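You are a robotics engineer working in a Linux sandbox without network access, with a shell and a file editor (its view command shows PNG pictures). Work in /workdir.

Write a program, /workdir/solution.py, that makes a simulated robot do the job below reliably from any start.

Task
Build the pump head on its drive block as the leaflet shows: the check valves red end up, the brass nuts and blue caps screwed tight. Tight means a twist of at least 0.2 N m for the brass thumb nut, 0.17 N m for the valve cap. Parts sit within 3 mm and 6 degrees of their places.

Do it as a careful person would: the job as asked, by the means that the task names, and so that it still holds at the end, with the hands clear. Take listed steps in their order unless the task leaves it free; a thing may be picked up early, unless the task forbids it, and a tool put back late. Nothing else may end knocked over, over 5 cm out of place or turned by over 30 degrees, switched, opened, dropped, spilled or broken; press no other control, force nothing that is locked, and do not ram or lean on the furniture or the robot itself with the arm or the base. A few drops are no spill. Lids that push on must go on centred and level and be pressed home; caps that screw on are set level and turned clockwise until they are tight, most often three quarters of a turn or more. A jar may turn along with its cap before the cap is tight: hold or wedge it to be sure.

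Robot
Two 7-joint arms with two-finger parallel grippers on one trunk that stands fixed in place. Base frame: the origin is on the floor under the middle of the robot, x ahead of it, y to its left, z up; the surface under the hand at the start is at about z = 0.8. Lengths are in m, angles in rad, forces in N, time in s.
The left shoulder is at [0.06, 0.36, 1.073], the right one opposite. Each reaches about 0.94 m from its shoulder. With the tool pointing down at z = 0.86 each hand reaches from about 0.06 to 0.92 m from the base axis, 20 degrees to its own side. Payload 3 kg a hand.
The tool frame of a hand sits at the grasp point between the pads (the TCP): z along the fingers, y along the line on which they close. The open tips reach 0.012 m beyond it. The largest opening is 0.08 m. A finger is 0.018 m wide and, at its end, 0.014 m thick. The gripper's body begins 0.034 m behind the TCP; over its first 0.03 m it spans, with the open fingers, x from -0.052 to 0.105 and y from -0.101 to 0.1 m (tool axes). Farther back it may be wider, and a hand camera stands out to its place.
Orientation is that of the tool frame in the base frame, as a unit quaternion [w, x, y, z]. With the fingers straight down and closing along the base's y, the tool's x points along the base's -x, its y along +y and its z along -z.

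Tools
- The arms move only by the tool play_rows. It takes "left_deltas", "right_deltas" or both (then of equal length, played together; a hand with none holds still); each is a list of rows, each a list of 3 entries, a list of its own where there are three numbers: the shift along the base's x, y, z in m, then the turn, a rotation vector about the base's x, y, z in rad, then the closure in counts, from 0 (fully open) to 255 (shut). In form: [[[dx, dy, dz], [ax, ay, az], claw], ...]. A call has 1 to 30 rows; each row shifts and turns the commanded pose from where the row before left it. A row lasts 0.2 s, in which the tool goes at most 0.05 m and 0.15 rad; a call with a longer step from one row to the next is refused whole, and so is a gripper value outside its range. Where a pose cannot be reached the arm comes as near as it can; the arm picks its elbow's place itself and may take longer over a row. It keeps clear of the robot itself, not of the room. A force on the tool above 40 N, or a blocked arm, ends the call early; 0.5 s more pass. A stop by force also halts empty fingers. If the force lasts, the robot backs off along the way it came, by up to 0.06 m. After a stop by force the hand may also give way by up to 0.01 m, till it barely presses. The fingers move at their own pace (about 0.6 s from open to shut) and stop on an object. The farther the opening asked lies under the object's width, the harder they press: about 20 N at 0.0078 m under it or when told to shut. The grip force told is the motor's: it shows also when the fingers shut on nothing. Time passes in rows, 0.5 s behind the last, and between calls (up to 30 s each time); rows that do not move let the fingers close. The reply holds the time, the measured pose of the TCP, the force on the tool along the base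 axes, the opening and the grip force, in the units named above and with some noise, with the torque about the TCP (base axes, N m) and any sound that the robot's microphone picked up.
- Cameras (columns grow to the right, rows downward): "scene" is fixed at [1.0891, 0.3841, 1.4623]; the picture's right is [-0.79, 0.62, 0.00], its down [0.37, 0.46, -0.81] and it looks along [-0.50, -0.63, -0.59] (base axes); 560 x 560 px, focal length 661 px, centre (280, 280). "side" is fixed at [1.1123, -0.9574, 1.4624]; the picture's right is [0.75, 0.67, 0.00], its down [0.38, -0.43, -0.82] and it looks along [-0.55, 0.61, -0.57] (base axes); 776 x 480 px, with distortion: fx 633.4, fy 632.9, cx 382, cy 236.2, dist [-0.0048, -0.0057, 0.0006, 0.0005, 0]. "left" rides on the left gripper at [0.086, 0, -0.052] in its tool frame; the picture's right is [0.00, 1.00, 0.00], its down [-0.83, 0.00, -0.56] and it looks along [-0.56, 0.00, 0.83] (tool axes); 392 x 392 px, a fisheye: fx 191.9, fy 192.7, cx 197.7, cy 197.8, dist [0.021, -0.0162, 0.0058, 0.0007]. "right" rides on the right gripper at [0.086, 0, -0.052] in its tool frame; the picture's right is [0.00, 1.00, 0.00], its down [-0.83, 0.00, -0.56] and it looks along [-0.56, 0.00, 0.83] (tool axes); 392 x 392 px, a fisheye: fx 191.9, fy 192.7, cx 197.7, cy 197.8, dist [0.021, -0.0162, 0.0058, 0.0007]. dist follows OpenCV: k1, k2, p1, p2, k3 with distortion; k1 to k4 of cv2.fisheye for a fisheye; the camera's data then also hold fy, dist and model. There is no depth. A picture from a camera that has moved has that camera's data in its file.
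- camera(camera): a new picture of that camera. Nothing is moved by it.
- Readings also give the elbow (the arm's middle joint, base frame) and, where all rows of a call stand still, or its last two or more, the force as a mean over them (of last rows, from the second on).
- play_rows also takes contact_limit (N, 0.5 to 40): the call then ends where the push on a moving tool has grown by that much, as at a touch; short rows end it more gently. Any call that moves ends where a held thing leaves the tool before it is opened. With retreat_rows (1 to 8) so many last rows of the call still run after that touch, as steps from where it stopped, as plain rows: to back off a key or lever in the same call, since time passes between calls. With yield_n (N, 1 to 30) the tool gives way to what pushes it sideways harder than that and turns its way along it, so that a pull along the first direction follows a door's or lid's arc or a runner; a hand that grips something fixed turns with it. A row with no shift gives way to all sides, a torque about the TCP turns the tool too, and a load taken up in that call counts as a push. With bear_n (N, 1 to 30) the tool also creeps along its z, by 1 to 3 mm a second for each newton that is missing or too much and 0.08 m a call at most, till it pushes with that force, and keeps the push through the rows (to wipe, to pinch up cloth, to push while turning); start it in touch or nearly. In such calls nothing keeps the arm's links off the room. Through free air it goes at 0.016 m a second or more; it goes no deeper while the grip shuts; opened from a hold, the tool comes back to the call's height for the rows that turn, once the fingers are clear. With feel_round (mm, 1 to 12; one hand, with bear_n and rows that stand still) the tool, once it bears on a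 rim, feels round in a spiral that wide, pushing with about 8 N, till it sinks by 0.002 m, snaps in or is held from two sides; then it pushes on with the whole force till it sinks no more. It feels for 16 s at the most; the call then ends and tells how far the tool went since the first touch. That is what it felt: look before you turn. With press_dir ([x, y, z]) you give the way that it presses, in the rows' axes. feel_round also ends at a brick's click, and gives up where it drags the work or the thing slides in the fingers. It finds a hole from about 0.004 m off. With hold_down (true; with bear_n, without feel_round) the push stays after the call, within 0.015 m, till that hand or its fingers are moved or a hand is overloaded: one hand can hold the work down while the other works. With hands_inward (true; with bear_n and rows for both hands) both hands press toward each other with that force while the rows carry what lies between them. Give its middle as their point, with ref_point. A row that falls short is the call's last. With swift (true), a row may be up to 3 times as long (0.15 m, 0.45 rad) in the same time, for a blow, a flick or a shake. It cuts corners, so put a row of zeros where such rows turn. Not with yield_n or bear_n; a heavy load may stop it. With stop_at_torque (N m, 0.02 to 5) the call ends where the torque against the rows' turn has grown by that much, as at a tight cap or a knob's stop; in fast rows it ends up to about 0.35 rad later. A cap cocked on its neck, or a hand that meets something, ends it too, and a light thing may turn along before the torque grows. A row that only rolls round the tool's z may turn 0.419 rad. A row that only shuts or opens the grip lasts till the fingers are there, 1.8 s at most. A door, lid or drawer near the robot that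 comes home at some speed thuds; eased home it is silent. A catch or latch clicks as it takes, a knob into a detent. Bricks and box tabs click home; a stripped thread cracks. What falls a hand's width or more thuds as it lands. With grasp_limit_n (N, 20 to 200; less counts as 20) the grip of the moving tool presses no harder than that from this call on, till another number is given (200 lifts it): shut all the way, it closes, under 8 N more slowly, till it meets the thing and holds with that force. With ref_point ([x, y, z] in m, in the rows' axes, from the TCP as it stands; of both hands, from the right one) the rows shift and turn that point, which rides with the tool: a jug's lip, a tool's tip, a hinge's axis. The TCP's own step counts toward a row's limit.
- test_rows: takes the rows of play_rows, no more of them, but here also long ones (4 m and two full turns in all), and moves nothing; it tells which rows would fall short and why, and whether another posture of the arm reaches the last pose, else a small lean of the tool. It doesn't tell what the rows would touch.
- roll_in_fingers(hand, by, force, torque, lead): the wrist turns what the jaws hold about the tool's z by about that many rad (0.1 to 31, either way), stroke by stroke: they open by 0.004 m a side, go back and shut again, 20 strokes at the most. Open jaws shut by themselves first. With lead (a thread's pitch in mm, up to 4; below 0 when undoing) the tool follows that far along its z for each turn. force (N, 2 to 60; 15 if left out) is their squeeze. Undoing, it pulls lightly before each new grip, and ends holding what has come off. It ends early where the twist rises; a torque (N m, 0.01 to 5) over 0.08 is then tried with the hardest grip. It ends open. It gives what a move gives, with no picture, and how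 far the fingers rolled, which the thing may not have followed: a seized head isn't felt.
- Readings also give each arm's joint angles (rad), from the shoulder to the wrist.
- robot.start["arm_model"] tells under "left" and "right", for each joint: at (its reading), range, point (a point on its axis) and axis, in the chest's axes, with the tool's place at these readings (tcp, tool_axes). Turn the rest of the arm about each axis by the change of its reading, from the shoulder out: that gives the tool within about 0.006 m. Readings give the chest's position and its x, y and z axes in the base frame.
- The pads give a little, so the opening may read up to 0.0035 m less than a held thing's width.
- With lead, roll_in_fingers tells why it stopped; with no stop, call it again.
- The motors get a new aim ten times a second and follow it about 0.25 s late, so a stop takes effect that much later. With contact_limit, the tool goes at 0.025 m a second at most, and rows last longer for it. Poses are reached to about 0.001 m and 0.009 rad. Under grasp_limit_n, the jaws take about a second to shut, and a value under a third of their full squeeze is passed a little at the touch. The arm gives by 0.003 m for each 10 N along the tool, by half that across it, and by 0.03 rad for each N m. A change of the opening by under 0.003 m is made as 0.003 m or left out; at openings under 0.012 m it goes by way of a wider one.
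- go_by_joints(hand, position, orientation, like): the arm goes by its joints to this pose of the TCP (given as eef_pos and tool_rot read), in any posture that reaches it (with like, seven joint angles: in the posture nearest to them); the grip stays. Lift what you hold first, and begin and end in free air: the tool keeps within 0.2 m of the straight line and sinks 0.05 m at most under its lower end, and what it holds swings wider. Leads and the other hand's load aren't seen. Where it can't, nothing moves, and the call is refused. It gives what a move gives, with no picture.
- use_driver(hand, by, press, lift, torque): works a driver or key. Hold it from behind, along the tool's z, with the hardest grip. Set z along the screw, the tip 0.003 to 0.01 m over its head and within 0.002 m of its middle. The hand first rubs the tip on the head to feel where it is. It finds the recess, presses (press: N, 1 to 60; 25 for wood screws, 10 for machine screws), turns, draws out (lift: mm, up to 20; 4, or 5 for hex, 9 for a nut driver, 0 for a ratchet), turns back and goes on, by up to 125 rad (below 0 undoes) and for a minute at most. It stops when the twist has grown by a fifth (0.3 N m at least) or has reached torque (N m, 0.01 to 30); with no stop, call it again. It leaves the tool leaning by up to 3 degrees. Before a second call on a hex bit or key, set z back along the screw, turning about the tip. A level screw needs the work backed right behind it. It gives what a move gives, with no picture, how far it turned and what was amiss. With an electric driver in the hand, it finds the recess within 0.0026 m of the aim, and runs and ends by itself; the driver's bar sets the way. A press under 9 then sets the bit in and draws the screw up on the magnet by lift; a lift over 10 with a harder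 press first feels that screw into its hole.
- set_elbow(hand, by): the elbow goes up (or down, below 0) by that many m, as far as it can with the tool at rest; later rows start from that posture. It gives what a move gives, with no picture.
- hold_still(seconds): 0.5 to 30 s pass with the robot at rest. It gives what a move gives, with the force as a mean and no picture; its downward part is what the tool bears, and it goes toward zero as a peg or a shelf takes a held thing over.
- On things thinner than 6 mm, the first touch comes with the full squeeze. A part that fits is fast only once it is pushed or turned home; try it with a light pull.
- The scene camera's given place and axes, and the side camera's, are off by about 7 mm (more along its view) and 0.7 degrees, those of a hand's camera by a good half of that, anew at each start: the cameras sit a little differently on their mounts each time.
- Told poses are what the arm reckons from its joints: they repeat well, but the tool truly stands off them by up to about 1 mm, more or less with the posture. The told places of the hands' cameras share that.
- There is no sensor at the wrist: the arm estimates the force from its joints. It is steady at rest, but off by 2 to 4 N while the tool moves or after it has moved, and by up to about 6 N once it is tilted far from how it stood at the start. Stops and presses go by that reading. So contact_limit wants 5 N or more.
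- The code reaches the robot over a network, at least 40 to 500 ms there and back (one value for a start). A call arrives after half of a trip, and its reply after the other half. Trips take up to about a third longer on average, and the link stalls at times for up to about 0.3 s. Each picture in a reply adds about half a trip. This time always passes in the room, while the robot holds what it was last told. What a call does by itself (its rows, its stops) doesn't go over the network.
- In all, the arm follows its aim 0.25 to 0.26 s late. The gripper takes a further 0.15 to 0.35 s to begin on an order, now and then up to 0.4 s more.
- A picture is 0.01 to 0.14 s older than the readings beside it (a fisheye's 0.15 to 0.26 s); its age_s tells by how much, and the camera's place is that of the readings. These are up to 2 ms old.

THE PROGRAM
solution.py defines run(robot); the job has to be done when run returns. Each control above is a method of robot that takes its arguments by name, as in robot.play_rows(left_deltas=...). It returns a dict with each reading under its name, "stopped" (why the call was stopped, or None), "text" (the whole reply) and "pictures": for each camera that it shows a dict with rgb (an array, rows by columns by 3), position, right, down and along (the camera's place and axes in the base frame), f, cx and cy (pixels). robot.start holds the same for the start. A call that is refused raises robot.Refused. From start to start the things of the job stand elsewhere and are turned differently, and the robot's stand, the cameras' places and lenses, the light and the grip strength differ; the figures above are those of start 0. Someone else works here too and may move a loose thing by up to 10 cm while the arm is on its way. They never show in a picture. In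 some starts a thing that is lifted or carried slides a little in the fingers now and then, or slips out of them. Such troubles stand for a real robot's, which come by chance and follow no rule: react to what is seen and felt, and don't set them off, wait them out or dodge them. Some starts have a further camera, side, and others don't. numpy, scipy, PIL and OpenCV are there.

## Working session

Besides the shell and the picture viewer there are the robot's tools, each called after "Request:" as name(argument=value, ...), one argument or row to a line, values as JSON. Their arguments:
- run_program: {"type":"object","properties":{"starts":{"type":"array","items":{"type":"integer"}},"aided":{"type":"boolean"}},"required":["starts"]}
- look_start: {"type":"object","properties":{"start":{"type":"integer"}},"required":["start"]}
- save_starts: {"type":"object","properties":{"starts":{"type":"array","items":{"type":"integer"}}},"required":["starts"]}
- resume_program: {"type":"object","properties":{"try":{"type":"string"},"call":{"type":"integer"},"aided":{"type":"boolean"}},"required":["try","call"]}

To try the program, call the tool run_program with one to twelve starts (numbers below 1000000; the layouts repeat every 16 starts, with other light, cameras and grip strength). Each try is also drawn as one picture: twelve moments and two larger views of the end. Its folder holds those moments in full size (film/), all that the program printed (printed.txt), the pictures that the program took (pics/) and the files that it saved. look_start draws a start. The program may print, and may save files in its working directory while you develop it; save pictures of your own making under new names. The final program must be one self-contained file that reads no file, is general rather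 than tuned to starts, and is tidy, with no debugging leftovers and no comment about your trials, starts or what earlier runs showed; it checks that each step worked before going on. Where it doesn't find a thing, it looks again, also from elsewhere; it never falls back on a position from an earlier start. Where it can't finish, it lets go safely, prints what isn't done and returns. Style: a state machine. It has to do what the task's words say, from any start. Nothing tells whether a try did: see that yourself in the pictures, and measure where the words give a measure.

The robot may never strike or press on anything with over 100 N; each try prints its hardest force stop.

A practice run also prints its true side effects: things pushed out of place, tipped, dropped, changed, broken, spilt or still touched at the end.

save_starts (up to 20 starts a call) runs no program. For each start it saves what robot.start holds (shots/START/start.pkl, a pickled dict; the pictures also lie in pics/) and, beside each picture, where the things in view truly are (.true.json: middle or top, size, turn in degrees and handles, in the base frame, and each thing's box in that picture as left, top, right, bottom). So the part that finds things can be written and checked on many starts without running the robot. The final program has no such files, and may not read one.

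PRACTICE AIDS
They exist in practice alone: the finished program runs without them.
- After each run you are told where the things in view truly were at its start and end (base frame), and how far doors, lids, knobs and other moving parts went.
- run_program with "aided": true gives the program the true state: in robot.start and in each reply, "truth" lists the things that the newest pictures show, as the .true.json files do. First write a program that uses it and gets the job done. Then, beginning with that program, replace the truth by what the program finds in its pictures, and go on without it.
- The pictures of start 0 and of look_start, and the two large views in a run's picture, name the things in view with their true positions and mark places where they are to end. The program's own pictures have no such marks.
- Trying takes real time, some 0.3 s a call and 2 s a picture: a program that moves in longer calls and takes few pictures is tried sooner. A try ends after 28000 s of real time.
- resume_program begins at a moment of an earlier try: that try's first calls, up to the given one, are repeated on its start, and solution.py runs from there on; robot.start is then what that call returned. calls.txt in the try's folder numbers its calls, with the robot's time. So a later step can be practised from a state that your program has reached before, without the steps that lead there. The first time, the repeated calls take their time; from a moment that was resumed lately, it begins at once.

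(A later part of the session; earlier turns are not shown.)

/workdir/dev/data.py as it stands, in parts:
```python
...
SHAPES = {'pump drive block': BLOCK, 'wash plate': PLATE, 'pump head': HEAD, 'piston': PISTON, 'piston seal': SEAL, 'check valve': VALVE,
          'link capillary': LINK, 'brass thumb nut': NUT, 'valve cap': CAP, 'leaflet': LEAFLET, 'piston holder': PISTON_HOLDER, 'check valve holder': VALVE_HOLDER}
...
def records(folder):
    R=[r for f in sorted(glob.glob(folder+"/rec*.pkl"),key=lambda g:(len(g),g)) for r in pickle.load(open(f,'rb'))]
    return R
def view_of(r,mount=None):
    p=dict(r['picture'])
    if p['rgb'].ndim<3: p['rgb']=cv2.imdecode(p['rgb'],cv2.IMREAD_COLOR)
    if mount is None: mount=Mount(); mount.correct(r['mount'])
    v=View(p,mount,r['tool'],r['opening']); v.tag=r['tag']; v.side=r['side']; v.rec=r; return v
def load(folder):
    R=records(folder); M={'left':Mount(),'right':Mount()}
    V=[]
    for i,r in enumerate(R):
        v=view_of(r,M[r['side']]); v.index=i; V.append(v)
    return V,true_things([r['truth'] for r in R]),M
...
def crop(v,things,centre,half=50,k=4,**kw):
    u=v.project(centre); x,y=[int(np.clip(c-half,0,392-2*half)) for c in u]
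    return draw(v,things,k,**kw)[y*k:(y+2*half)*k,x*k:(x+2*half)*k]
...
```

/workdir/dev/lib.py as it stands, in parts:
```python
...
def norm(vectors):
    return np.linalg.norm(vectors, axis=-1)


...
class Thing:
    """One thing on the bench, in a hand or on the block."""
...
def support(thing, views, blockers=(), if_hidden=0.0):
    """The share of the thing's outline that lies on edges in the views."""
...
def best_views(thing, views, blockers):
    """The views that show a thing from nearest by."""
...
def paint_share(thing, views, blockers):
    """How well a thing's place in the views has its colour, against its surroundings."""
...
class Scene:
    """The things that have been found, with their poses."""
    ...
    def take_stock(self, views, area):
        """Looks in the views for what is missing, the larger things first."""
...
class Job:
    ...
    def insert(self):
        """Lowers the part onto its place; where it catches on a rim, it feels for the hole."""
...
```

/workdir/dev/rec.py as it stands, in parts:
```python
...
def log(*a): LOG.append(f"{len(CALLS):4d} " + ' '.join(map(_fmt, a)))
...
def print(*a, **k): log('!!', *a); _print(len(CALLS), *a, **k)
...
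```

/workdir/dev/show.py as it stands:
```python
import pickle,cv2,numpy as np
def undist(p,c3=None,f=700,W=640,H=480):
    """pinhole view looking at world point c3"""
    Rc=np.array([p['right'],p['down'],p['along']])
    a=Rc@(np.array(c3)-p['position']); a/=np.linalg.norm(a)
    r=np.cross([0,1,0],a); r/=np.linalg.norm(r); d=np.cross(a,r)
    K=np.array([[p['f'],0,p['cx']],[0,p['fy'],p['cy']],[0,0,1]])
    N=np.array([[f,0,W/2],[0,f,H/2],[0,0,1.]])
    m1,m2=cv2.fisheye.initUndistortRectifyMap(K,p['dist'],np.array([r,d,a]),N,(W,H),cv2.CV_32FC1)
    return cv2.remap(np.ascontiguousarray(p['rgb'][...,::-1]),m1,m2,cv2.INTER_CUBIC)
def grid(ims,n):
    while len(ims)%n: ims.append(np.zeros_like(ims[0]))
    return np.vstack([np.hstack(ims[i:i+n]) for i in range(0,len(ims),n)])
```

```bash
cd /workdir; cat dev/replan.py dev/data.py dev/ed.py dev/v1.py dev/judge.py dev/dropdata.py; ls dev/falls | wc -l; ls dev/falls; ls runs/045 | head -30
```

```text
"""replays a recorded plan moment: replan.py RUN CALL"""
import sys,pickle; sys.path.insert(0,'/workdir/dev')
from plans import *
np.set_printoptions(precision=3,suppress=True,linewidth=200)
def moment(run,call):
    P=[p for p in pickle.load(open(f'/workdir/runs/{run}/moments.pkl','rb'))[1] if p['call']<=call][-1]
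    j=setup(int(run.split('start')[1])); sh={s.name:s for s in S.SHAPES.values()}; sh['valve holder']=S.VALVE_HOLDER
    j.scene.things=[]
    for n,pose,fitted,held,d in P['things']:
        t=S.Thing(sh[n],pose); t.fitted=fitted; j.scene.things.append(t)
    j.builder=j.arm=[a for a in j.arms if a.side==P['builder']][0]; j.arms[0].readings.update(P['readings'])
    j.fitting=[f for f in S.FITTINGS if f.shape.name==P['fitting']][0]; j.x=P['x']; j.part=j.loose_parts()[0]
    return j
if __name__=='__main__':
    j=moment(sys.argv[1],int(sys.argv[2])); p=j.part; cloud=j.scene.cloud(); print(p.middle,p.tilt,p.leans)
    for arm in j.arms:
        for m in (S.ROOMY,S.SNUG,S.SKEW):
            G=list(S.grasps(arm,p,j.fitting,S.SLANTS if p.tilt<.05 else S.LEANING,m)); F=[g for g in G if S.is_free(g,cloud,m.gap)]
            print(arm.side,m.gap,len(G),'reach',sum(arm.spare_reach(g.stance)>0 for g in G),'free',len(F),'layable',[sum(S.way_to_lay(p.shape,g,t) is not None for g in F) for t in S.no_worse(p)],[g.stance for g in F[:2]])
    t=time.time(); print(j.plan().__name__,time.time()-t)
import sys,pickle,glob,json,cv2,numpy as np,math
sys.path.insert(0,'/workdir/dev')
from lib import *
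from show import grid
import lib; lib.note=lambda *a: None
np.set_printoptions(precision=4,suppress=True,linewidth=170)
SHAPES = {'pump drive block': BLOCK, 'wash plate': PLATE, 'pump head': HEAD, 'piston': PISTON, 'piston seal': SEAL, 'check valve': VALVE,
          'link capillary': LINK, 'brass thumb nut': NUT, 'valve cap': CAP, 'leaflet': LEAFLET, 'piston holder': PISTON_HOLDER, 'check valve holder': VALVE_HOLDER}
def true_things(lists):
    out = {}
    for L in lists:
        for t in L or []:
            if t['name'] in SHAPES:
                out[(t['name'], round(t['centre'][0], 2), round(t['centre'][1], 2))] = Thing(SHAPES[t['name']], upright(*t['centre'][:2], t['foot_top_z'][0], math.radians(t['yaw'])))
    return list(out.values())
def records(folder):
    R=[r for f in sorted(glob.glob(folder+"/rec*.pkl"),key=lambda g:(len(g),g)) for r in pickle.load(open(f,'rb'))]
    return R
def view_of(r,mount=None):
    p=dict(r['picture'])
    if p['rgb'].ndim<3: p['rgb']=cv2.imdecode(p['rgb'],cv2.IMREAD_COLOR)
    if mount is None: mount=Mount(); mount.correct(r['mount'])
    v=View(p,mount,r['tool'],r['opening']); v.tag=r['tag']; v.side=r['side']; v.rec=r; return v
def load(folder):
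    R=records(folder); M={'left':Mount(),'right':Mount()}
    V=[]
    for i,r in enumerate(R):
        v=view_of(r,M[r['side']]); v.index=i; V.append(v)
    return V,true_things([r['truth'] for r in R]),M
def bgr(v): return np.clip((v.picture.pixels*v.picture.gains)[...,::-1],0,255).astype(np.uint8).copy()
def draw(v,things,k=1,col=(0,0,255),im=None):
    if im is None: im=cv2.resize(bgr(v),None,fx=k,fy=k,interpolation=cv2.INTER_CUBIC)
    for t in things:
        P=apply(t.pose,t.shape.outline(apply(inverse(t.pose),v.eye))[0]); P=P[v.shows(P)]
        for u in (v.project(P)+.5)*k-.5: cv2.circle(im,(int(round(u[0]*4)),int(round(u[1]*4))),2,col,-1,shift=2)
    return im
def crop(v,things,centre,half=50,k=4,**kw):
    u=v.project(centre); x,y=[int(np.clip(c-half,0,392-2*half)) for c in u]
    return draw(v,things,k,**kw)[y*k:(y+2*half)*k,x*k:(x+2*half)*k]
def calibrated(folder):
    V,T,M=load(folder); B=[t for t in T if t.shape is BLOCK][0]
    for side in M:
        b=Thing(BLOCK,B.pose.copy()); vs=[v for v in V if v.side==side and v.tag=='cal']; others=[t for t in T if t is not B]
        fit([b],vs,reach=9,blockers=others,calibrate=True); fit([b],vs,reach=3,blockers=others,calibrate=True)
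    return V,T,M
FOLDERS=[f[:-8] for f in sorted(glob.glob('/workdir/runs/00[789]_start*/rec.pkl'))]
def sub(path, old, new):
    s=open(path).read(); assert s.count(old)==1,(path,s.count(old),old[:60]); open(path,'w').write(s.replace(old,new))
def between(path, start, end, new):
    s=open(path).read(); a=s.index(start); b=s.index(end,a) if end else len(s); open(path,'w').write(s[:a]+new+s[b:])
H,SH,VW,FI,SC,AR,PL,J=['/workdir/src/'+n+'.py' for n in '00_head 10_shapes 20_view 30_find 35_scene 40_arm 50_plan 60_job'.split()]
import sys; sys.path.insert(0,'/workdir/dev')
from data import *
ims=[]
for a in sys.argv[1:]:
    run,idx=a.split(':'); R=records('/workdir/runs/'+run)
    for i in map(int,idx.split(',')):
        im=cv2.resize(bgr(view_of(R[i])),None,fx=1.25,fy=1.25); cv2.putText(im,f'{run[4:]} {i}',(5,15),0,.5,(0,255,255),1); ims.append(im)
while len(ims)%3: ims.append(ims[0]*0)
cv2.imwrite('/workdir/v/a.png',np.vstack([np.hstack(ims[i:i+3]) for i in range(0,len(ims),3)]))
"""checks the true end poses of a reply pasted/saved in a run folder"""
import sys,glob,os
for d in sorted(glob.glob(f'/workdir/runs/{sys.argv[1]}*')): print(d,os.listdir(d)); break

DATA_KEYS = KEYS
def _key(robot): return np.array(list(robot.start['left_joint angles'][:3]) + list(robot.start['right_joint angles'][:3]))
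_run2 = run
def run(robot):
    if min(norm(_key(robot) - k) for k in DATA_KEYS) < 0.01:
        rng = np.random.default_rng(int(abs(_key(robot).sum()) * 1e4))
        def drop(self):
            arm, part = self.arm, self.part
            by = rng.uniform(0.03, 0.09)
            shift = unit((self.scene.block.middle - part.middle) * [1, 1, 0]) * rng.uniform(0, 0.04) * (rng.random() < 0.5)
            goal = raised(arm.stance, by); goal[:3] += shift
            if arm.spare_reach(goal) > 0.002: arm.glide([raised(arm.stance, by * k / 3) for k in (1, 2, 3)] + between(raised(arm.stance, by), goal))
            arm.release(FULL_OPENING)
            centre = np.append(part.middle[:2], BENCH)
            self.scene.things.remove(part)
            Arm.tag = 'dropped'
            views = self.look_at(centre, distance=0.2)
            for angle in np.arange(4) * math.pi / 2: views += self.look_at(centre + 0.08 * heading(angle), distance=0.2)
            log('DROPPED', part, views, _truth_of(part))
            import pickle
            pickle.dump(dict(views=[v.index for v in views], centre=centre, name=part.shape.name,
                             things=[(t.shape.name, t.pose) for t in self.scene.things]), open(f'drop{len(self.steps):02d}.pkl', 'wb'))
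            T = [t for t in CALLS[-1]['reply'].get('truth') or [] if SHAPES.get(t['name']) is part.shape
                 and all(norm(np.subtract(t['centre'], o.middle)) > 0.008 for o in self.scene.all_of(part.shape))]
            for t in T:
                r = 0.03 if part.shape in (PISTON, LINK) else 0.07 if part.shape in (PLATE, HEAD) else 0.012
                self.scene.things.append(Thing(Shape('junk', [Rod(0, r, 0, 0.015)]), upright(*t['centre'][:2], t['centre'][2] - 0.005)))
            self.steps.pop(0); self.part, self.tries = None, 0
            return self.choose
        Job.carry = Job.set_down = drop
        Job.direct_grasp = lambda self, part, cloud, slants, gap: next((g for a in self.arms for g in grasps(a, part, self.fitting, cloud, NEAR_PLUMB, gap)), None)
        Job.find_spot = lambda self, arm, start: np.eye(4)
        Job.drag = Job.move_leaflet = lambda self: (setattr(self, 'tries', 10), self.choose)[1]
        Scene.missing_ = Scene.missing
    _run2(robot)
219
028_32_0109_s_piston.pkl
028_32_0118_e_piston.pkl
028_32_0196_s_piston.pkl
028_32_0206_e_piston.pkl
028_33_0118_s_piston.pkl
028_33_0126_e_piston.pkl
028_33_0204_s_nut.pkl
028_33_0204_s_piston.pkl
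028_33_0214_e_piston.pkl
028_33_0293_s_plate.pkl
028_33_0303_e_plate.pkl
028_33_0338_s_plate.pkl
028_33_0347_e_plate.pkl
028_33_0380_s_plate.pkl
028_33_0389_e_plate.pkl
028_33_0423_s_plate.pkl
028_33_0434_e_plate.pkl
028_33_0469_s_plate.pkl
028_33_0480_e_plate.pkl
028_33_0586_s_plate.pkl
028_33_0599_e_plate.pkl
028_33_0680_s_plate.pkl
028_33_0691_e_plate.pkl
028_35_0111_s_piston.pkl
028_35_0121_e_piston.pkl
028_35_0167_s_piston.pkl
028_35_0178_e_piston.pkl
028_35_0234_s_piston.pkl
028_35_0244_e_piston.pkl
028_35_0352_s_cap.pkl
028_35_0352_s_plate.pkl
028_35_0361_e_plate.pkl
028_36_0112_s_piston.pkl
028_36_0121_e_piston.pkl
028_37_0110_s_piston.pkl
028_37_0119_e_piston.pkl
028_37_0208_s_plate.pkl
028_37_0218_e_plate.pkl
028_37_0247_s_piston.pkl
028_37_0247_s_plate.pkl
028_37_0256_e_piston.pkl
028_37_0256_e_plate.pkl
028_38_0113_s_piston.pkl
028_38_0124_e_piston.pkl
028_38_0230_s_piston.pkl
028_38_0241_e_piston.pkl
028_38_0301_s_plate.pkl
028_38_0309_e_plate.pkl
028_38_0346_s_seal.pkl
028_38_0354_e_seal.pkl
028_40_0110_s_piston.pkl
028_40_0119_e_piston.pkl
028_40_0199_s_piston.pkl
028_40_0211_e_piston.pkl
028_40_0310_e_piston.pkl
028_40_0370_s_plate.pkl
028_40_0381_e_plate.pkl
028_40_0416_s_seal.pkl
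028_40_0425_e_seal.pkl
028_40_0484_s_head.pkl
028_40_0492_e_head.pkl
028_40_0541_s_head.pkl
028_40_0552_e_head.pkl
028_40_0986_s_head.pkl
028_40_0996_e_head.pkl
028_40_1138_s_cap.pkl
028_40_1182_e_nut.pkl
028_40_1267_s_valve.pkl
028_40_1278_e_valve.pkl
028_40_1314_e_cap.pkl
028_40_1345_s_cap.pkl
028_40_1355_e_cap.pkl
028_40_1462_s_capillary.pkl
028_40_1473_e_capillary.pkl
028_42_0109_s_piston.pkl
028_42_0118_e_piston.pkl
028_42_0391_s_cap.pkl
028_42_0391_s_plate.pkl
028_42_0400_e_plate.pkl
028_42_0436_s_seal.pkl
028_42_0447_e_seal.pkl
028_42_0486_s_head.pkl
028_42_0495_e_head.pkl
028_42_0536_s_head.pkl
028_42_0547_e_head.pkl
028_42_0582_s_nut.pkl
028_42_0591_e_nut.pkl
028_42_0621_s_nut.pkl
028_42_0630_e_nut.pkl
028_42_0942_s_valve.pkl
028_42_0952_e_valve.pkl
028_42_1002_s_valve.pkl
028_42_1011_e_valve.pkl
028_42_1071_e_cap.pkl
028_42_1098_s_cap.pkl
028_42_1108_e_cap.pkl
028_42_1214_s_capillary.pkl
028_42_1225_e_capillary.pkl
028_42_1255_s_capillary.pkl
028_42_1264_e_capillary.pkl
028_43_0111_s_piston.pkl
028_43_0121_e_piston.pkl
028_43_0222_s_piston.pkl
028_43_0234_e_piston.pkl
028_43_0280_s_plate.pkl
028_43_0290_e_plate.pkl
028_43_0320_s_cap.pkl
028_43_0320_s_plate.pkl
028_43_0367_e_cap.pkl
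028_43_0367_e_plate.pkl
028_43_0483_s_seal.pkl
028_43_0492_e_seal.pkl
028_43_0659_s_head.pkl
028_43_0659_s_valve.pkl
028_43_0669_e_head.pkl
028_43_0863_s_cap.pkl
028_43_0863_s_plate.pkl
028_43_1021_e_valve.pkl
028_43_1051_s_valve.pkl
028_43_1059_e_valve.pkl
028_43_1120_s_valve.pkl
028_43_1130_e_valve.pkl
028_43_1304_s_capillary.pkl
028_43_1304_s_plate.pkl
028_43_1315_e_capillary.pkl
028_43_1359_s_capillary.pkl
028_43_1359_s_valve.pkl
028_43_1368_e_capillary.pkl
028_45_0113_s_piston.pkl
028_45_0124_e_piston.pkl
028_45_0142_s_piston.pkl
028_45_0152_e_piston.pkl
028_45_0183_s_piston.pkl
028_45_0194_e_piston.pkl
028_45_0273_s_piston.pkl
028_45_0284_e_piston.pkl
028_45_0333_s_piston.pkl
028_45_0343_e_piston.pkl
028_45_0404_s_plate.pkl
028_45_0415_e_plate.pkl
028_45_0449_s_seal.pkl
028_45_0458_e_seal.pkl
028_45_0494_s_head.pkl
028_45_0504_e_head.pkl
028_45_0544_s_head.pkl
028_45_0553_e_head.pkl
028_45_0611_s_nut.pkl
028_45_0620_e_nut.pkl
028_45_0678_s_valve.pkl
028_45_0688_e_valve.pkl
028_45_0857_s_cap.pkl
028_45_0869_e_cap.pkl
028_45_0909_s_cap.pkl
028_45_0920_e_cap.pkl
028_45_0957_s_cap.pkl
028_45_0968_e_cap.pkl
028_45_1026_s_capillary.pkl
028_45_1037_e_capillary.pkl
028_45_1102_s_capillary.pkl
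028_45_1111_e_capillary.pkl
028_46_0110_s_piston.pkl
028_46_0120_e_piston.pkl
028_46_0194_s_piston.pkl
028_46_0203_e_piston.pkl
028_46_0239_s_plate.pkl
028_46_0250_e_plate.pkl
028_46_0306_s_seal.pkl
028_46_0315_e_seal.pkl
028_46_0373_s_head.pkl
028_46_0381_e_head.pkl
028_46_0417_s_cap.pkl
028_46_0417_s_nut.pkl
028_46_0426_e_nut.pkl
028_46_0641_s_valve.pkl
028_46_0651_e_valve.pkl
028_46_0697_s_valve.pkl
028_46_0709_e_valve.pkl
028_46_0764_s_valve.pkl
028_46_0773_e_valve.pkl
028_46_0828_e_cap.pkl
028_46_0880_s_cap.pkl
028_46_0889_e_cap.pkl
028_46_0999_s_cap.pkl
028_46_1008_e_cap.pkl
028_46_1046_s_capillary.pkl
028_46_1056_e_capillary.pkl
028_47_0114_s_piston.pkl
028_47_0143_e_piston.pkl
028_47_0308_s_piston.pkl
028_47_0317_e_piston.pkl
028_47_0450_s_plate.pkl
028_47_0461_e_plate.pkl
028_47_0518_s_seal.pkl
028_47_0527_e_seal.pkl
028_47_0561_s_head.pkl
028_47_0561_s_piston.pkl
028_47_0606_e_capillary.pkl
028_47_0606_e_head.pkl
028_47_0646_s_capillary.pkl
028_47_0646_s_head.pkl
028_47_0655_e_head.pkl
028_47_0694_s_nut.pkl
028_47_0702_e_nut.pkl
028_47_0816_s_valve.pkl
028_47_0825_e_valve.pkl
028_47_0919_s_cap.pkl
028_47_0929_e_cap.pkl
028_start32.first
028_start33.first
028_start35.first
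028_start36.first
028_start37.first
028_start38.first
028_start40.first
028_start42.first
028_start43.first
028_start45.first
028_start46.first
028_start47.firstls: cannot access 'runs/045': No such file or directory
```

```bash
cd /workdir; cat dev/rec.py; cat dev/final.py dev/build.sh; cat dev/lg.py; grep -l "falls/" dev/*.py
```

```text
import pickle, traceback, time as _time
np.set_printoptions(precision=4, suppress=True, linewidth=160)
REC, CALLS, LOG = [], [], []
_look, _call = Arm.look, Arm.call
def _rec_call(self, control, **arguments):
    reply = _call(self, control, **arguments)
    CALLS.append(dict(side=self.side, control=control, args=arguments, aim=self.aim.copy(), pose=self.pose,
                      held=(self.held.shape.name, self.hold.copy()) if self.held else None,
                      reply={k: v for k, v in reply.items() if k not in ('pictures',)}, tag=getattr(Arm, 'tag', '')))
    if control == 'camera':
        picture = dict(reply["pictures"][self.side])
        picture['rgb'] = cv2.imencode('.png', np.ascontiguousarray(picture['rgb']), [cv2.IMWRITE_PNG_COMPRESSION, 1])[1]
        REC.append(dict(side=self.side, picture=picture, tool=self.pose, opening=self.opening, tag=getattr(Arm, 'tag', ''),
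                    truth=reply.get('truth'), mount=self.mount.error.copy(), time=self.readings['time_s'], call=len(CALLS),
                    held=(self.held.shape.name, self.hold.copy()) if self.held else None,
                    q=self.reading('joint angles'), elbow=self.reading('elbow')))
    return reply
def _rec_look(self, *a, **k):
    view = _look(self, *a, **k); view.index = len(REC) - 1
    return view
Arm.look, Arm.call = _rec_look, _rec_call
def save_rec():
    for i in range(0, len(REC), 80): pickle.dump(REC[i:i + 80], open(f'rec{i // 80}.pkl', 'wb'))
    pickle.dump((STOCKS, PLANS), open('moments.pkl', 'wb')); pickle.dump(CALLS, open('calls.pkl', 'wb')); open('log.txt', 'w').write('\n'.join(LOG) + '\n')

SHAPES = {'pump drive block': BLOCK, 'wash plate': PLATE, 'pump head': HEAD, 'piston': PISTON, 'piston seal': SEAL, 'check valve': VALVE,
          'link capillary': LINK, 'brass thumb nut': NUT, 'valve cap': CAP, 'leaflet': LEAFLET, 'piston holder': PISTON_HOLDER, 'check valve holder': VALVE_HOLDER}
def true_things(lists):
    out = {}
    for L in lists:
        for t in L or []:
            if t['name'] in SHAPES:
                out[(t['name'], round(t['centre'][0], 2), round(t['centre'][1], 2))] = Thing(SHAPES[t['name']], upright(*t['centre'][:2], t['foot_top_z'][0], math.radians(t['yaw'])))
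    return list(out.values())

def _truth_of(thing):
    T = [t for t in (CALLS[-1]['reply'].get('truth') or [] if CALLS else []) if SHAPES.get(t['name']) is thing.shape]
    if not T: return ''
    t = min(T, key=lambda t: norm(np.subtract(t['centre'], thing.middle)))
    return f"<true {((np.subtract(t['centre'], thing.middle)) * 1e3).round(1)} z{t['foot_top_z'][0]} yaw{t['yaw']:.0f} tilt{t['tilt']}>"
def _fmt(x):
    if isinstance(x, Thing): return f"{x.shape.name}@{x.pose[:3, 3]}/{math.degrees(yaw_of(x.pose)):.1f}"
    if isinstance(x, Shape): return x.name
    if isinstance(x, View): return f"#{x.index}"
    if isinstance(x, Find): return f"{x.merit:.2f}{x.thing.middle[:2].round(3)}"
    if isinstance(x, list): return '[' + ' '.join(map(_fmt, x[:6])) + ']'
    if isinstance(x, float): return f'{x:.4f}'
    return str(x)
JOB = [None]
def log(*a): LOG.append(f"{len(CALLS):4d} " + ' '.join(map(_fmt, a)))
def note(kind, *a):
    j = JOB[0]
    if kind == 'error':
        if isinstance(a[0], TimeoutError): raise a[0]
        if not isinstance(a[0], (Trouble, j.robot.Refused)): print('BUG', traceback.format_exc()[-900:])
    elif kind == 'measure':
        thing, found, merit, views = a
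        log('  measure', thing.shape, ((found.pose - thing.pose)[:3, 3] * 1e3).round(1), f'merit {merit:.2f}', views[-4:], _truth_of(found))
    elif kind == 'hold':
        kept, views = a
        log('  hold', ((kept.pose - j.arm.hold)[:3, 3] * 1e3).round(2), f'sup {support(kept, views):.2f}', f'w {j.arm.opening}', views, _truth_of(j.part))
    elif kind == 'slide':
        merit, slid, kept, views = a
        log('    slide', f'{merit:.2f}', ((slid.middle - kept.middle) * 1e3).round(1), np.degrees(turn_between(kept.pose, slid.pose)).round(1))
    elif kind in ('between', 'over'):
        log('  ' + kind, f'sup {support(a[0], [a[1]], j.scene.things):.2f}', a[1], _truth_of(a[0]))
    elif kind == 'calibrate':
        log('  calibrate', *a, [(m.error * 1e3).round(1) for m in {v.mount for v in a[2]}], _truth_of(a[1]))
    else: log('  ' + kind, *a, _truth_of(j.part) if j.part else '')
_print = print
def print(*a, **k): log('!!', *a); _print(len(CALLS), *a, **k)
def _wrap(name):
    f = getattr(Job, name)
    def g(self):
        Arm.tag = name; JOB[0] = self
        extra = ''
        if name in ('approach', 'set_down') and self.grasp: extra = f"{self.grasp.arm.side} {self.grasp.stance.round(3)} spot {None if self.spot is None else (self.spot.pose[:3, 3].round(3), round(Thing(self.part.shape, self.spot.pose).tilt, 2), self.spot.stance.round(2))}"
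        log(name.upper(), f"t{self.arms[0].readings['time_s']:.0f}", self.part or '', extra)
        return f(self)
    g.__name__ = name; setattr(Job, name, g)
for _n in STATES if 'STATES' in globals() else [n for n in 'survey calibrate sweep search examine plan approach pick set_down drag carry insert screw tighten let_go push_home inspect recover finish abandon move_leaflet return_leaflet review'.split() if hasattr(Job, n)]: _wrap(_n)
STOCKS = []
_take = Scene.take_stock
def _rec_take(self, views, area):
    STOCKS.append(dict(call=len(CALLS), tag=Arm.tag, views=[v.index for v in views], area=area, astray=[s.name for s in self.astray],
                       things=[(t.shape.name, t.pose.copy(), t.fitted, t.held, t.doubtful) for t in self.things]))
    return _take(self, views, area)
Scene.take_stock = _rec_take
PLANS = []
_plan = Job.plan
def plan(self):
    PLANS.append(dict(call=len(CALLS), steps=len(self.steps), fitting=self.fitting.shape.name, x=self.x, builder=self.builder.side, readings={k: v for k, v in self.arms[0].readings.items() if k not in ('pictures', 'truth')},
                      things=[(t.shape.name, t.pose.copy(), t.fitted, t.held, t.doubtful) for t in self.scene.things]))
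    return _plan(self)
Job.plan = plan
_run = run
def run(robot):
    try:
        _run(robot)
    finally:
        save_rec()
"""writes the tidy solution.py"""
import glob,re,ast,sys
s=''.join(open(f).read() for f in sorted(glob.glob('/workdir/src/[0-9]*.py')))
s=''.join(l for l in s.splitlines(True) if not re.match(r'\s*note\(.*\)\s*$',l))
assert 'note(' not in s
s=re.sub(r'\n+(# -{20,} [^\n]*\n)',r'\n\n\n\1',s)
tree=ast.parse(s); open(sys.argv[1] if len(sys.argv)>1 else '/workdir/solution.py','w').write(s)
print(len(s.splitlines()),'lines; long:',[(i+1,len(l)) for i,l in enumerate(s.splitlines()) if len(l)>120])
names=set()
for n in ast.walk(tree):
    if isinstance(n,(ast.FunctionDef,ast.ClassDef)): names.add(n.name)
    if isinstance(n,ast.Name) and isinstance(n.ctx,ast.Store) and n.id.isupper(): names.add(n.id)
    if isinstance(n,ast.Attribute) and isinstance(n.ctx,ast.Store): names.add(n.attr)
loads={n.id for n in ast.walk(tree) if isinstance(n,ast.Name) and isinstance(n.ctx,ast.Load)}|{n.attr for n in ast.walk(tree) if isinstance(n,ast.Attribute) and isinstance(n.ctx,ast.Load)}
print('unused:',sorted(names-loads))
for f in ast.walk(tree):
    if isinstance(f,ast.FunctionDef):
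        st={n.id for n in ast.walk(f) if isinstance(n,ast.Name) and isinstance(n.ctx,ast.Store)}|{a.arg for a in f.args.args}
        ld={n.id for n in ast.walk(f) if isinstance(n,ast.Name) and isinstance(n.ctx,ast.Load)}
        u=[x for x in st-ld if not x.startswith('_') and x!='self']
        if u: print('  local',f.name,u)
#!/bin/bash
# usage: build.sh [extra files...]  -> solution.py
cd /workdir; cat src/[0-9]*.py > dev/lib.py; cat dev/lib.py "$@" > solution.py; python3 -m py_compile solution.py
"""compact log: lg.py RUN [a b] [-v]"""
import sys,re
v='-v' in sys.argv; A=[a for a in sys.argv[1:] if a!='-v']
L=open(f'/workdir/runs/{A[0]}/log.txt').read().splitlines(); a,b=(int(A[1]),int(A[2])) if len(A)>1 else (0,99999)
state=''
for l in L:
    w=l.split()
    if len(w)<2 or not w[0].isdigit(): continue
    if w[1].isupper(): state=w[1]
    if not a<=int(w[0])<=b: continue
    if w[1]=='measure' and state in('SEARCH','SWEEP') and not v: continue
    if w[1] in('hold','slide','between','over','stroke','sector','offset','felt','twisted','calibrate','leaflet') and not v: continue
    if len(A)==1 and w[1]!='!!' and w[1]!='DROPPING': continue
    l=re.sub(r'(\.\d\d\d)\d+',r'\1',l); l=re.sub(r'\s+',' ',l).replace('[ ','[').replace(' ]',']').replace('0.','.')
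    for n in('brass thumb ','check ','valve c','link ','piston s','pump ','wash ','drive '): l=l.replace(n,{'valve c':'c','piston s':'s'}.get(n,''))
    if w[1]=='stock': l=re.sub(r'(\[(?:\.\d+\[[^\]]*\] ){3})(?:\.\d+\[[^\]]*\] ?)*',r'\1',l)
    print(l.strip()[:170])
dev/f7.py
dev/f8.py
dev/f9.py
```

```bash
cd /workdir; cat dev/f7.py dev/f8.py dev/f9.py; ls runs | tail -16; ls runs/045_start158; python dev/lg.py 045_start158 100 260 | head -70
```

```text
"""collects the search and examine moments of runs into dev/falls/*.pkl"""
import sys,os; sys.path.insert(0,'/workdir/dev')
from data import *
os.makedirs('/workdir/dev/falls',exist_ok=True)
BY={s.name:s for s in SHAPES.values()}
for f in sorted(g for p in sys.argv[1:] for g in glob.glob(f'/workdir/runs/{p}*/moments.pkl')):
    run=f.split('/')[-2]; S,_=pickle.load(open(f,'rb'))
    R=[r for g in sorted(glob.glob(f[:-11]+'rec*.pkl'),key=lambda g:int(g.split('rec')[-1][:-4])) for r in pickle.load(open(g,'rb'))]
    seen=set(); out=[]; pickle.dump([R[i] for i in S[0]['views']],open(f'/workdir/dev/falls/{run}.first','wb'))
    for s in S:
        if s['tag'] not in('search','examine') or not s['views']: continue
        V=[R[i] for i in s['views']]; known=[Thing(BY[n],p) for n,p,*_ in s['things']]
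        for name in s['astray']:
            shape=BY[name]
            if sum(t.shape is shape for t in known)>=STOCK.get(shape,1): continue
            T={tuple(np.round(t['centre'],2)):t for r in V for t in r['truth'] or [] if SHAPES.get(t['name']) is shape}
            T=[t for t in T.values() if within(s['area'],np.array(t['centre'])) and all(norm(k.middle-t['centre'])>.012 for k in known if k.shape is shape)]
            if not T: continue
            key=(s['tag'],name,tuple(np.round(T[0]['centre'],2)))
            if key in seen: continue
            seen.add(key)
            pickle.dump(dict(run=run,views=V,shape=name,truth=T,**{k:s[k] for k in('call','tag','area','things')}),open(f"/workdir/dev/falls/{run[:3]}_{run[9:]}_{s['call']:04d}_{s['tag'][0]}_{name.split()[-1]}.pkl",'wb'))
            if s['tag']=='search': out.append(f"{name.split()[-1]}:{T[0]['tilt']}/{(T[0]['foot_top_z'][0]-.8)*1e3:.0f}")
    print(run,*out,flush=True)
"""replays take_stock on dev/falls: f8.py [filters: all must match; a|b]  (env ALL=1 prints the good ones too)"""
import sys,os,time,re; sys.path.insert(0,'/workdir/dev')
from data import *
BY={s.name:s for s in SHAPES.values()}
def load_case(f):
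    c=pickle.load(open(f,'rb')); shape=BY[c['shape']]; V=[view_of(x) for x in c['views']]
    sc=Scene(); sc.things=[Thing(BY[n],p) for n,p,*_ in c['things']]
    for t,(_,_,t.fitted,t.held,t.doubtful) in zip(sc.things,c['things']): pass
    sc.astray={shape}; sc.missing=lambda:[shape]
    return c,shape,V,sc
def is_good(c,t):
    sym=t.shape in(SEAL,PLATE)
    return any(norm(np.subtract(x['centre'],t.middle))<.005 and min(abs(math.degrees(t.tilt)-a) for a in([x['tilt'],180-x['tilt']] if sym else [x['tilt']]))<12 for x in c['truth'])
def one(f):
    c,shape,V,sc=load_case(f); got=[]; lib.note=lambda k,*a: got.extend(a[1]) if k=='stock' else None
    known=sc.all_of(shape); t0=time.time(); sc.take_stock(V,c['area'])
    got=[g for g in got if not any(overlap(g.thing,k) for k in known)]
    d=lambda t:min(norm(np.subtract(x['centre'],t.middle)) for x in c['truth'])
    good=[g for g in got if is_good(c,g.thing)]; bad=[g for g in got if not is_good(c,g.thing)]
    g,b=(x[0].merit if x else 0 for x in(good,bad))
    fm=lambda f:f"{f.merit:.2f}/t{math.degrees(f.thing.tilt):.0f}/z{(f.thing.floor-.8)*1e3:.0f}/d{d(f.thing)*1e3:.0f}"
    ok=g>max(b,SEEN)
    return ok,f"{'ok ' if ok else 'BAD'} {os.path.basename(f)[:-4]} true t{c['truth'][0]['tilt']} {time.time()-t0:.0f}s good {' '.join(map(fm,good[:1]))} | bad {' '.join(map(fm,bad[:2]))}",g,b
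if __name__=='__main__':
    from multiprocessing import Pool
    F=[f for f in sorted(glob.glob('/workdir/dev/falls/*.pkl')) if all(re.search(x,f) for x in sys.argv[1:])]; n=0
    with Pool(2) as P:
        for ok,line,g,b in P.imap(one,F):
            n+=ok
            if not ok or os.environ.get('ALL'): print(line,flush=True)
    print(n,'of',len(F))
"""shows the two best views of fall cases, with the best find drawn"""
import sys; sys.path.insert(0,'/workdir/dev')
from f8 import *
ims=[]
for pat in sys.argv[1:]:
    f=[f for f in sorted(glob.glob('/workdir/dev/falls/*.pkl')) if re.search(pat,f)][0]
    c,shape,V,sc=load_case(f); p=np.array(c['truth'][0]['centre']); got=[]; lib.note=lambda k,*a: got.extend(a[1]) if k=='stock' else None
    T=Thing(shape,upright(*(p-shape.middle))); B=best_views(T,V,[])[:3]
    if os.environ.get('FIND'): sc.take_stock(V,around(p,.06))
    got=[g.thing for g in got if norm(g.thing.middle-p)<.04 and (is_good(c,g.thing) or os.environ.get('FIND')=='any')][:1]
    for g in got: W=best_views(g,V,[]); print(pat,'edges',[round(support(g,[v]),2) for v in W],'paint',round(paint_share(g,W,[]),2) if shape.colour else '')
    for v in B[:2]:
        half=int(np.clip(192*shape.radius*1.3/norm(v.eye-p),30,110)); im=cv2.resize(crop(v,got,p,half,4),(330,330),interpolation=cv2.INTER_AREA)
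        cv2.putText(im,os.path.basename(f)[4:-4],(3,14),0,.45,(0,255,255),1); ims.append(im)
while len(ims)%4: ims.append(ims[0]*0)
cv2.imwrite('/workdir/v/a.png',np.vstack([np.hstack(ims[i:i+4]) for i in range(0,len(ims),4)]))
043_start150
043_start151
044_start150
044_start151
045_start156
045_start157
045_start158
045_start159
045_start160
045_start161
045_start162
045_start163
045_start164
045_start165
045_start166
045_start167
calls.pkl
calls.txt
film
film.png
log.txt
moments.pkl
pics
printed.txt
rec0.pkl
rec1.pkl
rec2.pkl
rec3.pkl
solution.py
105 measure piston [.7 -.3 .3] merit .53 [#36 #37 #38]
105 PICK t209 piston@[.609 -.045 .806]/9.1
115 CARRY t220 piston@[.609 -.045 .830]/9.2
121 measure block [.6 .2 -.] merit .66 [#41 #42 #43]
121 INSERT t229 piston@[.686 -.268 .929]/75.3
127 insert .036 .500
127 LET_GO t238 piston@[.688 -.267 .836]/75.2
128 INSPECT t240 piston@[.688 -.267 .836]/75.4
136 measure block [. .3 .2] merit .66 [#45 #46 #47]
136 seated .621 [.000 .000 -.001] [#45 #46 #47]
136 PLAN t248 piston@[.609 .000 .806]/9.2
136 APPROACH t248 piston@[.609 .000 .806]/9.2 right [.609 . .843 4.453 . .] spot None
142 measure piston [1.1 .2 -.6] merit .55 [#48 #49 #50]
142 PICK t257 piston@[.610 .000 .806]/9.1
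153 CARRY t269 piston@[.609 .000 .830]/9.0
153 !! carry: the piston has left the fingers
153 RECOVER t273 piston@[.739 -.187 .929]/75.5
154 SEARCH t275 piston@[.739 -.187 .929]/75.5
165 stock piston [.54[.826 -.235] .43[.82 -.234] .42[.817 -.269] ]
165 EXAMINE t288 piston@[.836 -.204 .806]/-18.4
175 stock piston [.42[.651 -.297] .41[.582 -.357] .40[.825 -.235] ]
175 EXAMINE t318 piston@[.623 -.315 .856]/124.8
184 stock piston [.27[.709 -.102] .27[.734 -.095] .25[.697 -.148] ]
184 SEARCH t338 piston@[.623 -.315 .856]/124.8
194 stock piston [.43[.562 -.362] .41[.566 -.354] .39[.56 -.366] ]
194 EXAMINE t352 piston@[.568 -.335 .851]/-11.7
204 stock piston [.32[.685 -.183] .27[.679 -.219] .26[.762 -.281] ]
204 SWEEP t384 piston@[.568 -.335 .851]/-11.7
237 stock piston [.42[.475 -.198] .38[.356 -.199] .37[.47 -.199] ]
237 EXAMINE t440 piston@[.442 -.202 .806]/96.5
246 stock piston [.27[.507 -.194] .16[.412 -.138] .16[.429 -.162] ]
246 SEARCH t486 piston@[.442 -.202 .806]/96.5
256 stock piston [.35[.826 -.235] .35[.554 -.361] .34[.826 -.235] ]
256 !! no piston is known
256 SWEEP t500 piston@[.442 -.202 .806]/96.5
```

```bash
cd /workdir; export OMP_NUM_THREADS=1; cat src/[0-9]*.py > dev/lib.py; cat > dev/u1.py <<'E'
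"""replay of a stock moment of an unaided run: u1.py RUN CALL kind"""
import sys; sys.path.insert(0,'/workdir/dev')
from data import *
BY={s.name:s for s in SHAPES.values()}
def stock(run,call):
    S=[s for s in pickle.load(open(f'/workdir/runs/{run}/moments.pkl','rb'))[0] if s['call']==call][0]
    R=records('/workdir/runs/'+run); V=[view_of(R[i]) for i in S['views']]
    for v,i in zip(V,S['views']): v.index=i
    sc=Scene(); sc.things=[Thing(BY[n],p) for n,p,*_ in S['things']]
    for t,(_,_,t.fitted,t.held,t.doubtful) in zip(sc.things,S['things']): pass
    sc.astray={BY[n] for n in S['astray']}
    return S,V,sc
if __name__=='__main__':
    S,V,sc=stock(sys.argv[1],int(sys.argv[2])); got=[]
    lib.note=lambda k,*a: got.extend(a[1]) if k=='stock' else None
    sc.take_stock(V,S['area']); ims=[]
    for g in got[:int(sys.argv[3])]:
        t=g.thing; W=best_views(t,V,[sc.leaflet])
        print(f'{g.merit:.2f}',t.middle,f'tilt {math.degrees(t.tilt):.0f}','edges',[round(support(t,[v],[sc.leaflet]),2) for v in W],'paint',round(paint_share(t,W,[sc.leaflet]),2),[v.index for v in W])
        for v in W:
            half=int(np.clip(192*t.shape.radius*1.3/norm(v.eye-t.middle),30,110)); ims.append(cv2.resize(crop(v,[t],t.middle,half,4),(330,330),interpolation=cv2.INTER_AREA))
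        while len(ims)%4: ims.append(ims[0]*0)
    cv2.imwrite('/workdir/v/a.png',np.vstack([np.hstack(ims[i:i+4]) for i in range(0,len(ims),4)]))
E
timeout 300 python dev/u1.py 045_start158 175 3
```

```text
0.44 [ 0.6509 -0.2968  0.8568] tilt 90 edges [0.4] paint 0.52 [59]
0.40 [ 0.8245 -0.2348  0.8068] tilt 90 edges [0.37, 0.38, 0.46, 0.34] paint 0.37 [59, 60, 61, 58]
0.40 [ 0.6177 -0.3245  0.8218] tilt 90 edges [0.4, 0.0] paint 0.47 [59, 58]
```

View /workdir/v/a.png

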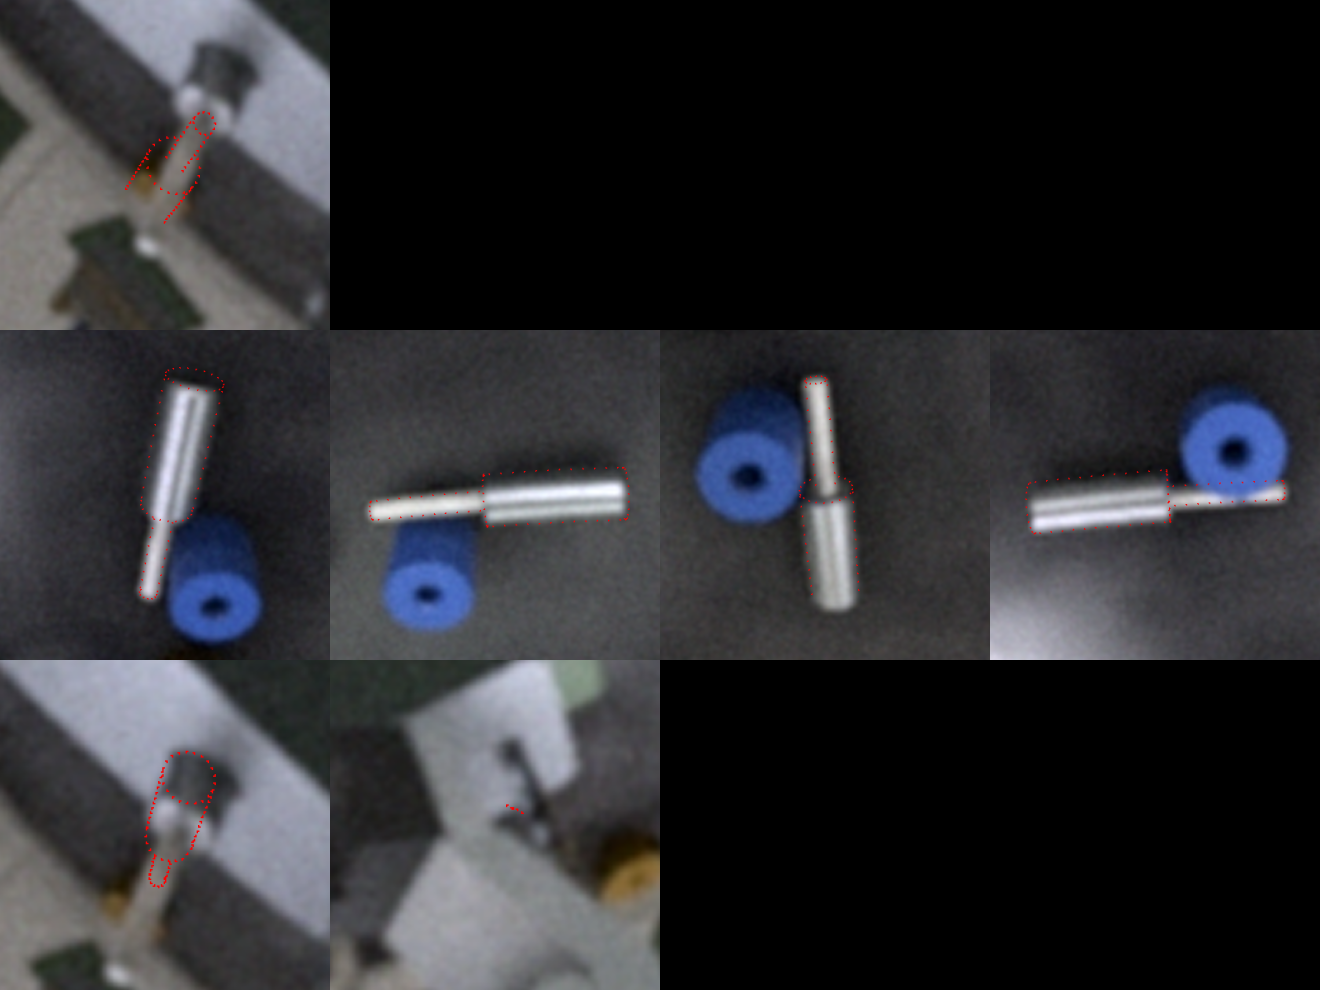

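```bash
cd /workdir; cat > dev/u2.py <<'E'
import glob,re,numpy as np,sys
rows=[]
for f in sorted(glob.glob('runs/0[34]*/log.txt')):
    L=open(f).read().splitlines(); run=f.split('/')[1]
    for i,l in enumerate(L):
        m=re.match(r'\s*(\d+) EXAMINE t\d+ (.*?)@\[(.*?)\]',l)
        if not m: continue
        kind=m[2]; p=np.array(m[3].split(),float)
        st=[x for x in L[i+1:i+6] if re.match(r'\s*\d+\s+stock '+kind+r' \[',x)]
        if not st: continue
        F=[(float(a),np.array(b.split(),float)) for a,b in re.findall(r'(\d\.\d\d)\[(.*?)\]',st[0])]
        r=.06 if kind=='piston' else .035
        near=[x for x in F if np.linalg.norm(x[1]-p[:2])<r]
        nxt=[x.split()[1] for x in L[i+1:i+60] if len(x.split())>1 and x.split()[1].isupper()][:4]
        rows.append((near[0][0] if near else 0,run,st[0].split()[0],kind,p[:3].round(3),' '.join(nxt),st[0][st[0].find('<true'):] if '<true' in st[0] else ''))
print(len(rows))
for r in sorted(rows,key=lambda r:r[0]):
    if .28<r[0]<.56: print(*r)
print(np.histogram([r[0] for r in rows],np.arange(0,1,.05)))
E
python dev/u2.py | cut -c1-170
```

```text
174
0.29 043_start150 618 piston [0.672 0.056 0.857] SWEEP EXAMINE EXAMINE EXAMINE <true [29.7 26.8  2.2] z0.826 yaw-78 tilt0>
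0.29 045_start158 492 piston [ 0.66  -0.49   0.835] SEARCH EXAMINE PLAN DRAG 
0.3 043_start150 266 piston [ 0.775 -0.084  0.82 ] SWEEP EXAMINE EXAMINE SEARCH <true [  4.1 -10.1 -14. ] z0.806 yaw-90 tilt0>
0.3 043_start150 577 piston [ 0.712 -0.096  0.822] SEARCH EXAMINE EXAMINE SWEEP <true [ 64.5 -30.8  17.2] z0.806 yaw-90 tilt0>
0.3 045_start158 590 piston [ 0.394 -0.602  0.807] SWEEP EXAMINE ABANDON RETURN_LEAFLET 
0.34 045_start158 428 piston [ 0.46  -0.604  0.807] PLAN DRAG RECOVER SEARCH 
0.35 040_start0 599 pump head [ 0.412 -0.522  0.878] EXAMINE EXAMINE SEARCH SWEEP <true [ 38.7  70.3 -62. ] z0.8 yaw-91 tilt90>
0.35 045_start158 311 piston [ 0.39  -0.204  0.807] EXAMINE PLAN MOVE_LEAFLET PLAN 
0.36 043_start150 531 piston [1.058 0.27  0.807] EXAMINE SEARCH EXAMINE EXAMINE <true [-338.2 -130.7   52.2] z0.826 yaw-78 tilt0>
0.36 043_start151 524 piston [ 0.504 -0.73   0.801] PLAN APPROACH PICK CARRY <true [203.4 472.9  25.4] z0.826 yaw72 tilt0>
0.36 045_start158 514 piston [ 0.459 -0.602  0.815] PLAN DRAG RECOVER SEARCH 
0.38 045_start158 325 piston [ 0.318 -0.21   0.838] PLAN MOVE_LEAFLET PLAN APPROACH 
0.4 045_start158 175 piston [ 0.836 -0.204  0.807] EXAMINE SEARCH EXAMINE SWEEP 
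0.4 045_start158 643 piston [ 0.833 -0.203  0.807] ABANDON RETURN_LEAFLET FINISH 
0.44 040_start4 371 pump head [ 0.594 -0.404  0.816] PLAN APPROACH PICK SET_DOWN <true [-0.2  0.4  0.3] z0.8 yaw-167 tilt79>
0.46 040_start4 470 pump head [ 0.662 -0.473  0.816] PLAN APPROACH PICK SET_DOWN <true [ 1.2 -0.5 -0. ] z0.8 yaw150 tilt90>
0.47 044_start151 365 piston seal [ 0.815 -0.232  0.815] PLAN MOVE_LEAFLET PLAN DRAG <true [ 0.4  0.5 -0.4] z0.815 yaw-23 tilt0>
0.48 033_start67 446 pump head [ 0.671 -0.366  0.816] PLAN APPROACH PICK SET_DOWN <true [-0.2 -1.4 -0. ] z0.8 yaw58 tilt90>
0.48 040_start5 450 pump head [ 0.612 -0.405  0.816] PLAN APPROACH PICK SET_DOWN <true [-0.4 -0.2 -0. ] z0.8 yaw161 tilt90>
0.48 040_start5 539 pump head [ 0.56  -0.228  0.816] PLAN APPROACH PICK SET_DOWN <true [ 0.1 -1.  -0. ] z0.8 yaw-13 tilt90>
0.48 041_start128 279 piston [ 0.779 -0.162  0.807] PLAN APPROACH PICK SET_DOWN 
0.49 041_start128 217 piston [ 0.772 -0.161  0.807] PLAN APPROACH PICK SET_DOWN 
0.51 040_start2 636 pump head [ 0.398 -0.651  0.816] PLAN APPROACH PICK SET_DOWN <true [ 1.6 -0.1 -0. ] z0.8 yaw-18 tilt90>
0.51 040_start6 381 pump head [0.667 0.259 0.816] PLAN APPROACH PICK SET_DOWN <true [ 0.5  0.  -0. ] z0.8 yaw25 tilt90>
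0.51 040_start6 482 pump head [ 0.586 -0.095  0.816] PLAN APPROACH PICK SET_DOWN <true [-0.7  0.2 -0. ] z0.8 yaw-50 tilt90>
0.51 043_start151 513 piston [ 0.534 -0.755  0.806] EXAMINE PLAN APPROACH PICK <true [168.8 467.3  42.3] z0.826 yaw72 tilt0>
0.52 041_start130 133 piston [ 0.621 -0.184  0.807] PLAN APPROACH PICK CARRY 
0.54 041_start128 170 piston [ 0.822 -0.086  0.807] PLAN APPROACH PICK SET_DOWN 
0.55 040_start0 436 pump head [ 0.588 -0.45   0.816] PLAN APPROACH PICK SET_DOWN <true [ 1.1  0.5 -0. ] z0.8 yaw-1 tilt90>
0.55 040_start2 535 pump head [ 0.651 -0.564  0.816] PLAN APPROACH PICK SET_DOWN <true [ 0.3 -0.7 -0. ] z0.8 yaw-71 tilt90>
0.55 040_start8 172 wash plate [ 0.646 -0.204  0.831] PLAN MOVE_LEAFLET PLAN DRAG <true [ 0.3  0.  -0.9] z0.8 yaw-10 tilt23>
(array([32,  0,  1,  1,  2, 13,  3,  4,  3,  7,  6, 18,  6, 12, 33, 26,  7,
        0,  0]), array([0.  , 0.05, 0.1 , 0.15, 0.2 , 0.25, 0.3 , 0.35, 0.4 , 0.45, 0.5 ,
       0.55, 0.6 , 0.65, 0.7 , 0.75, 0.8 , 0.85, 0.9 , 0.95]))
```

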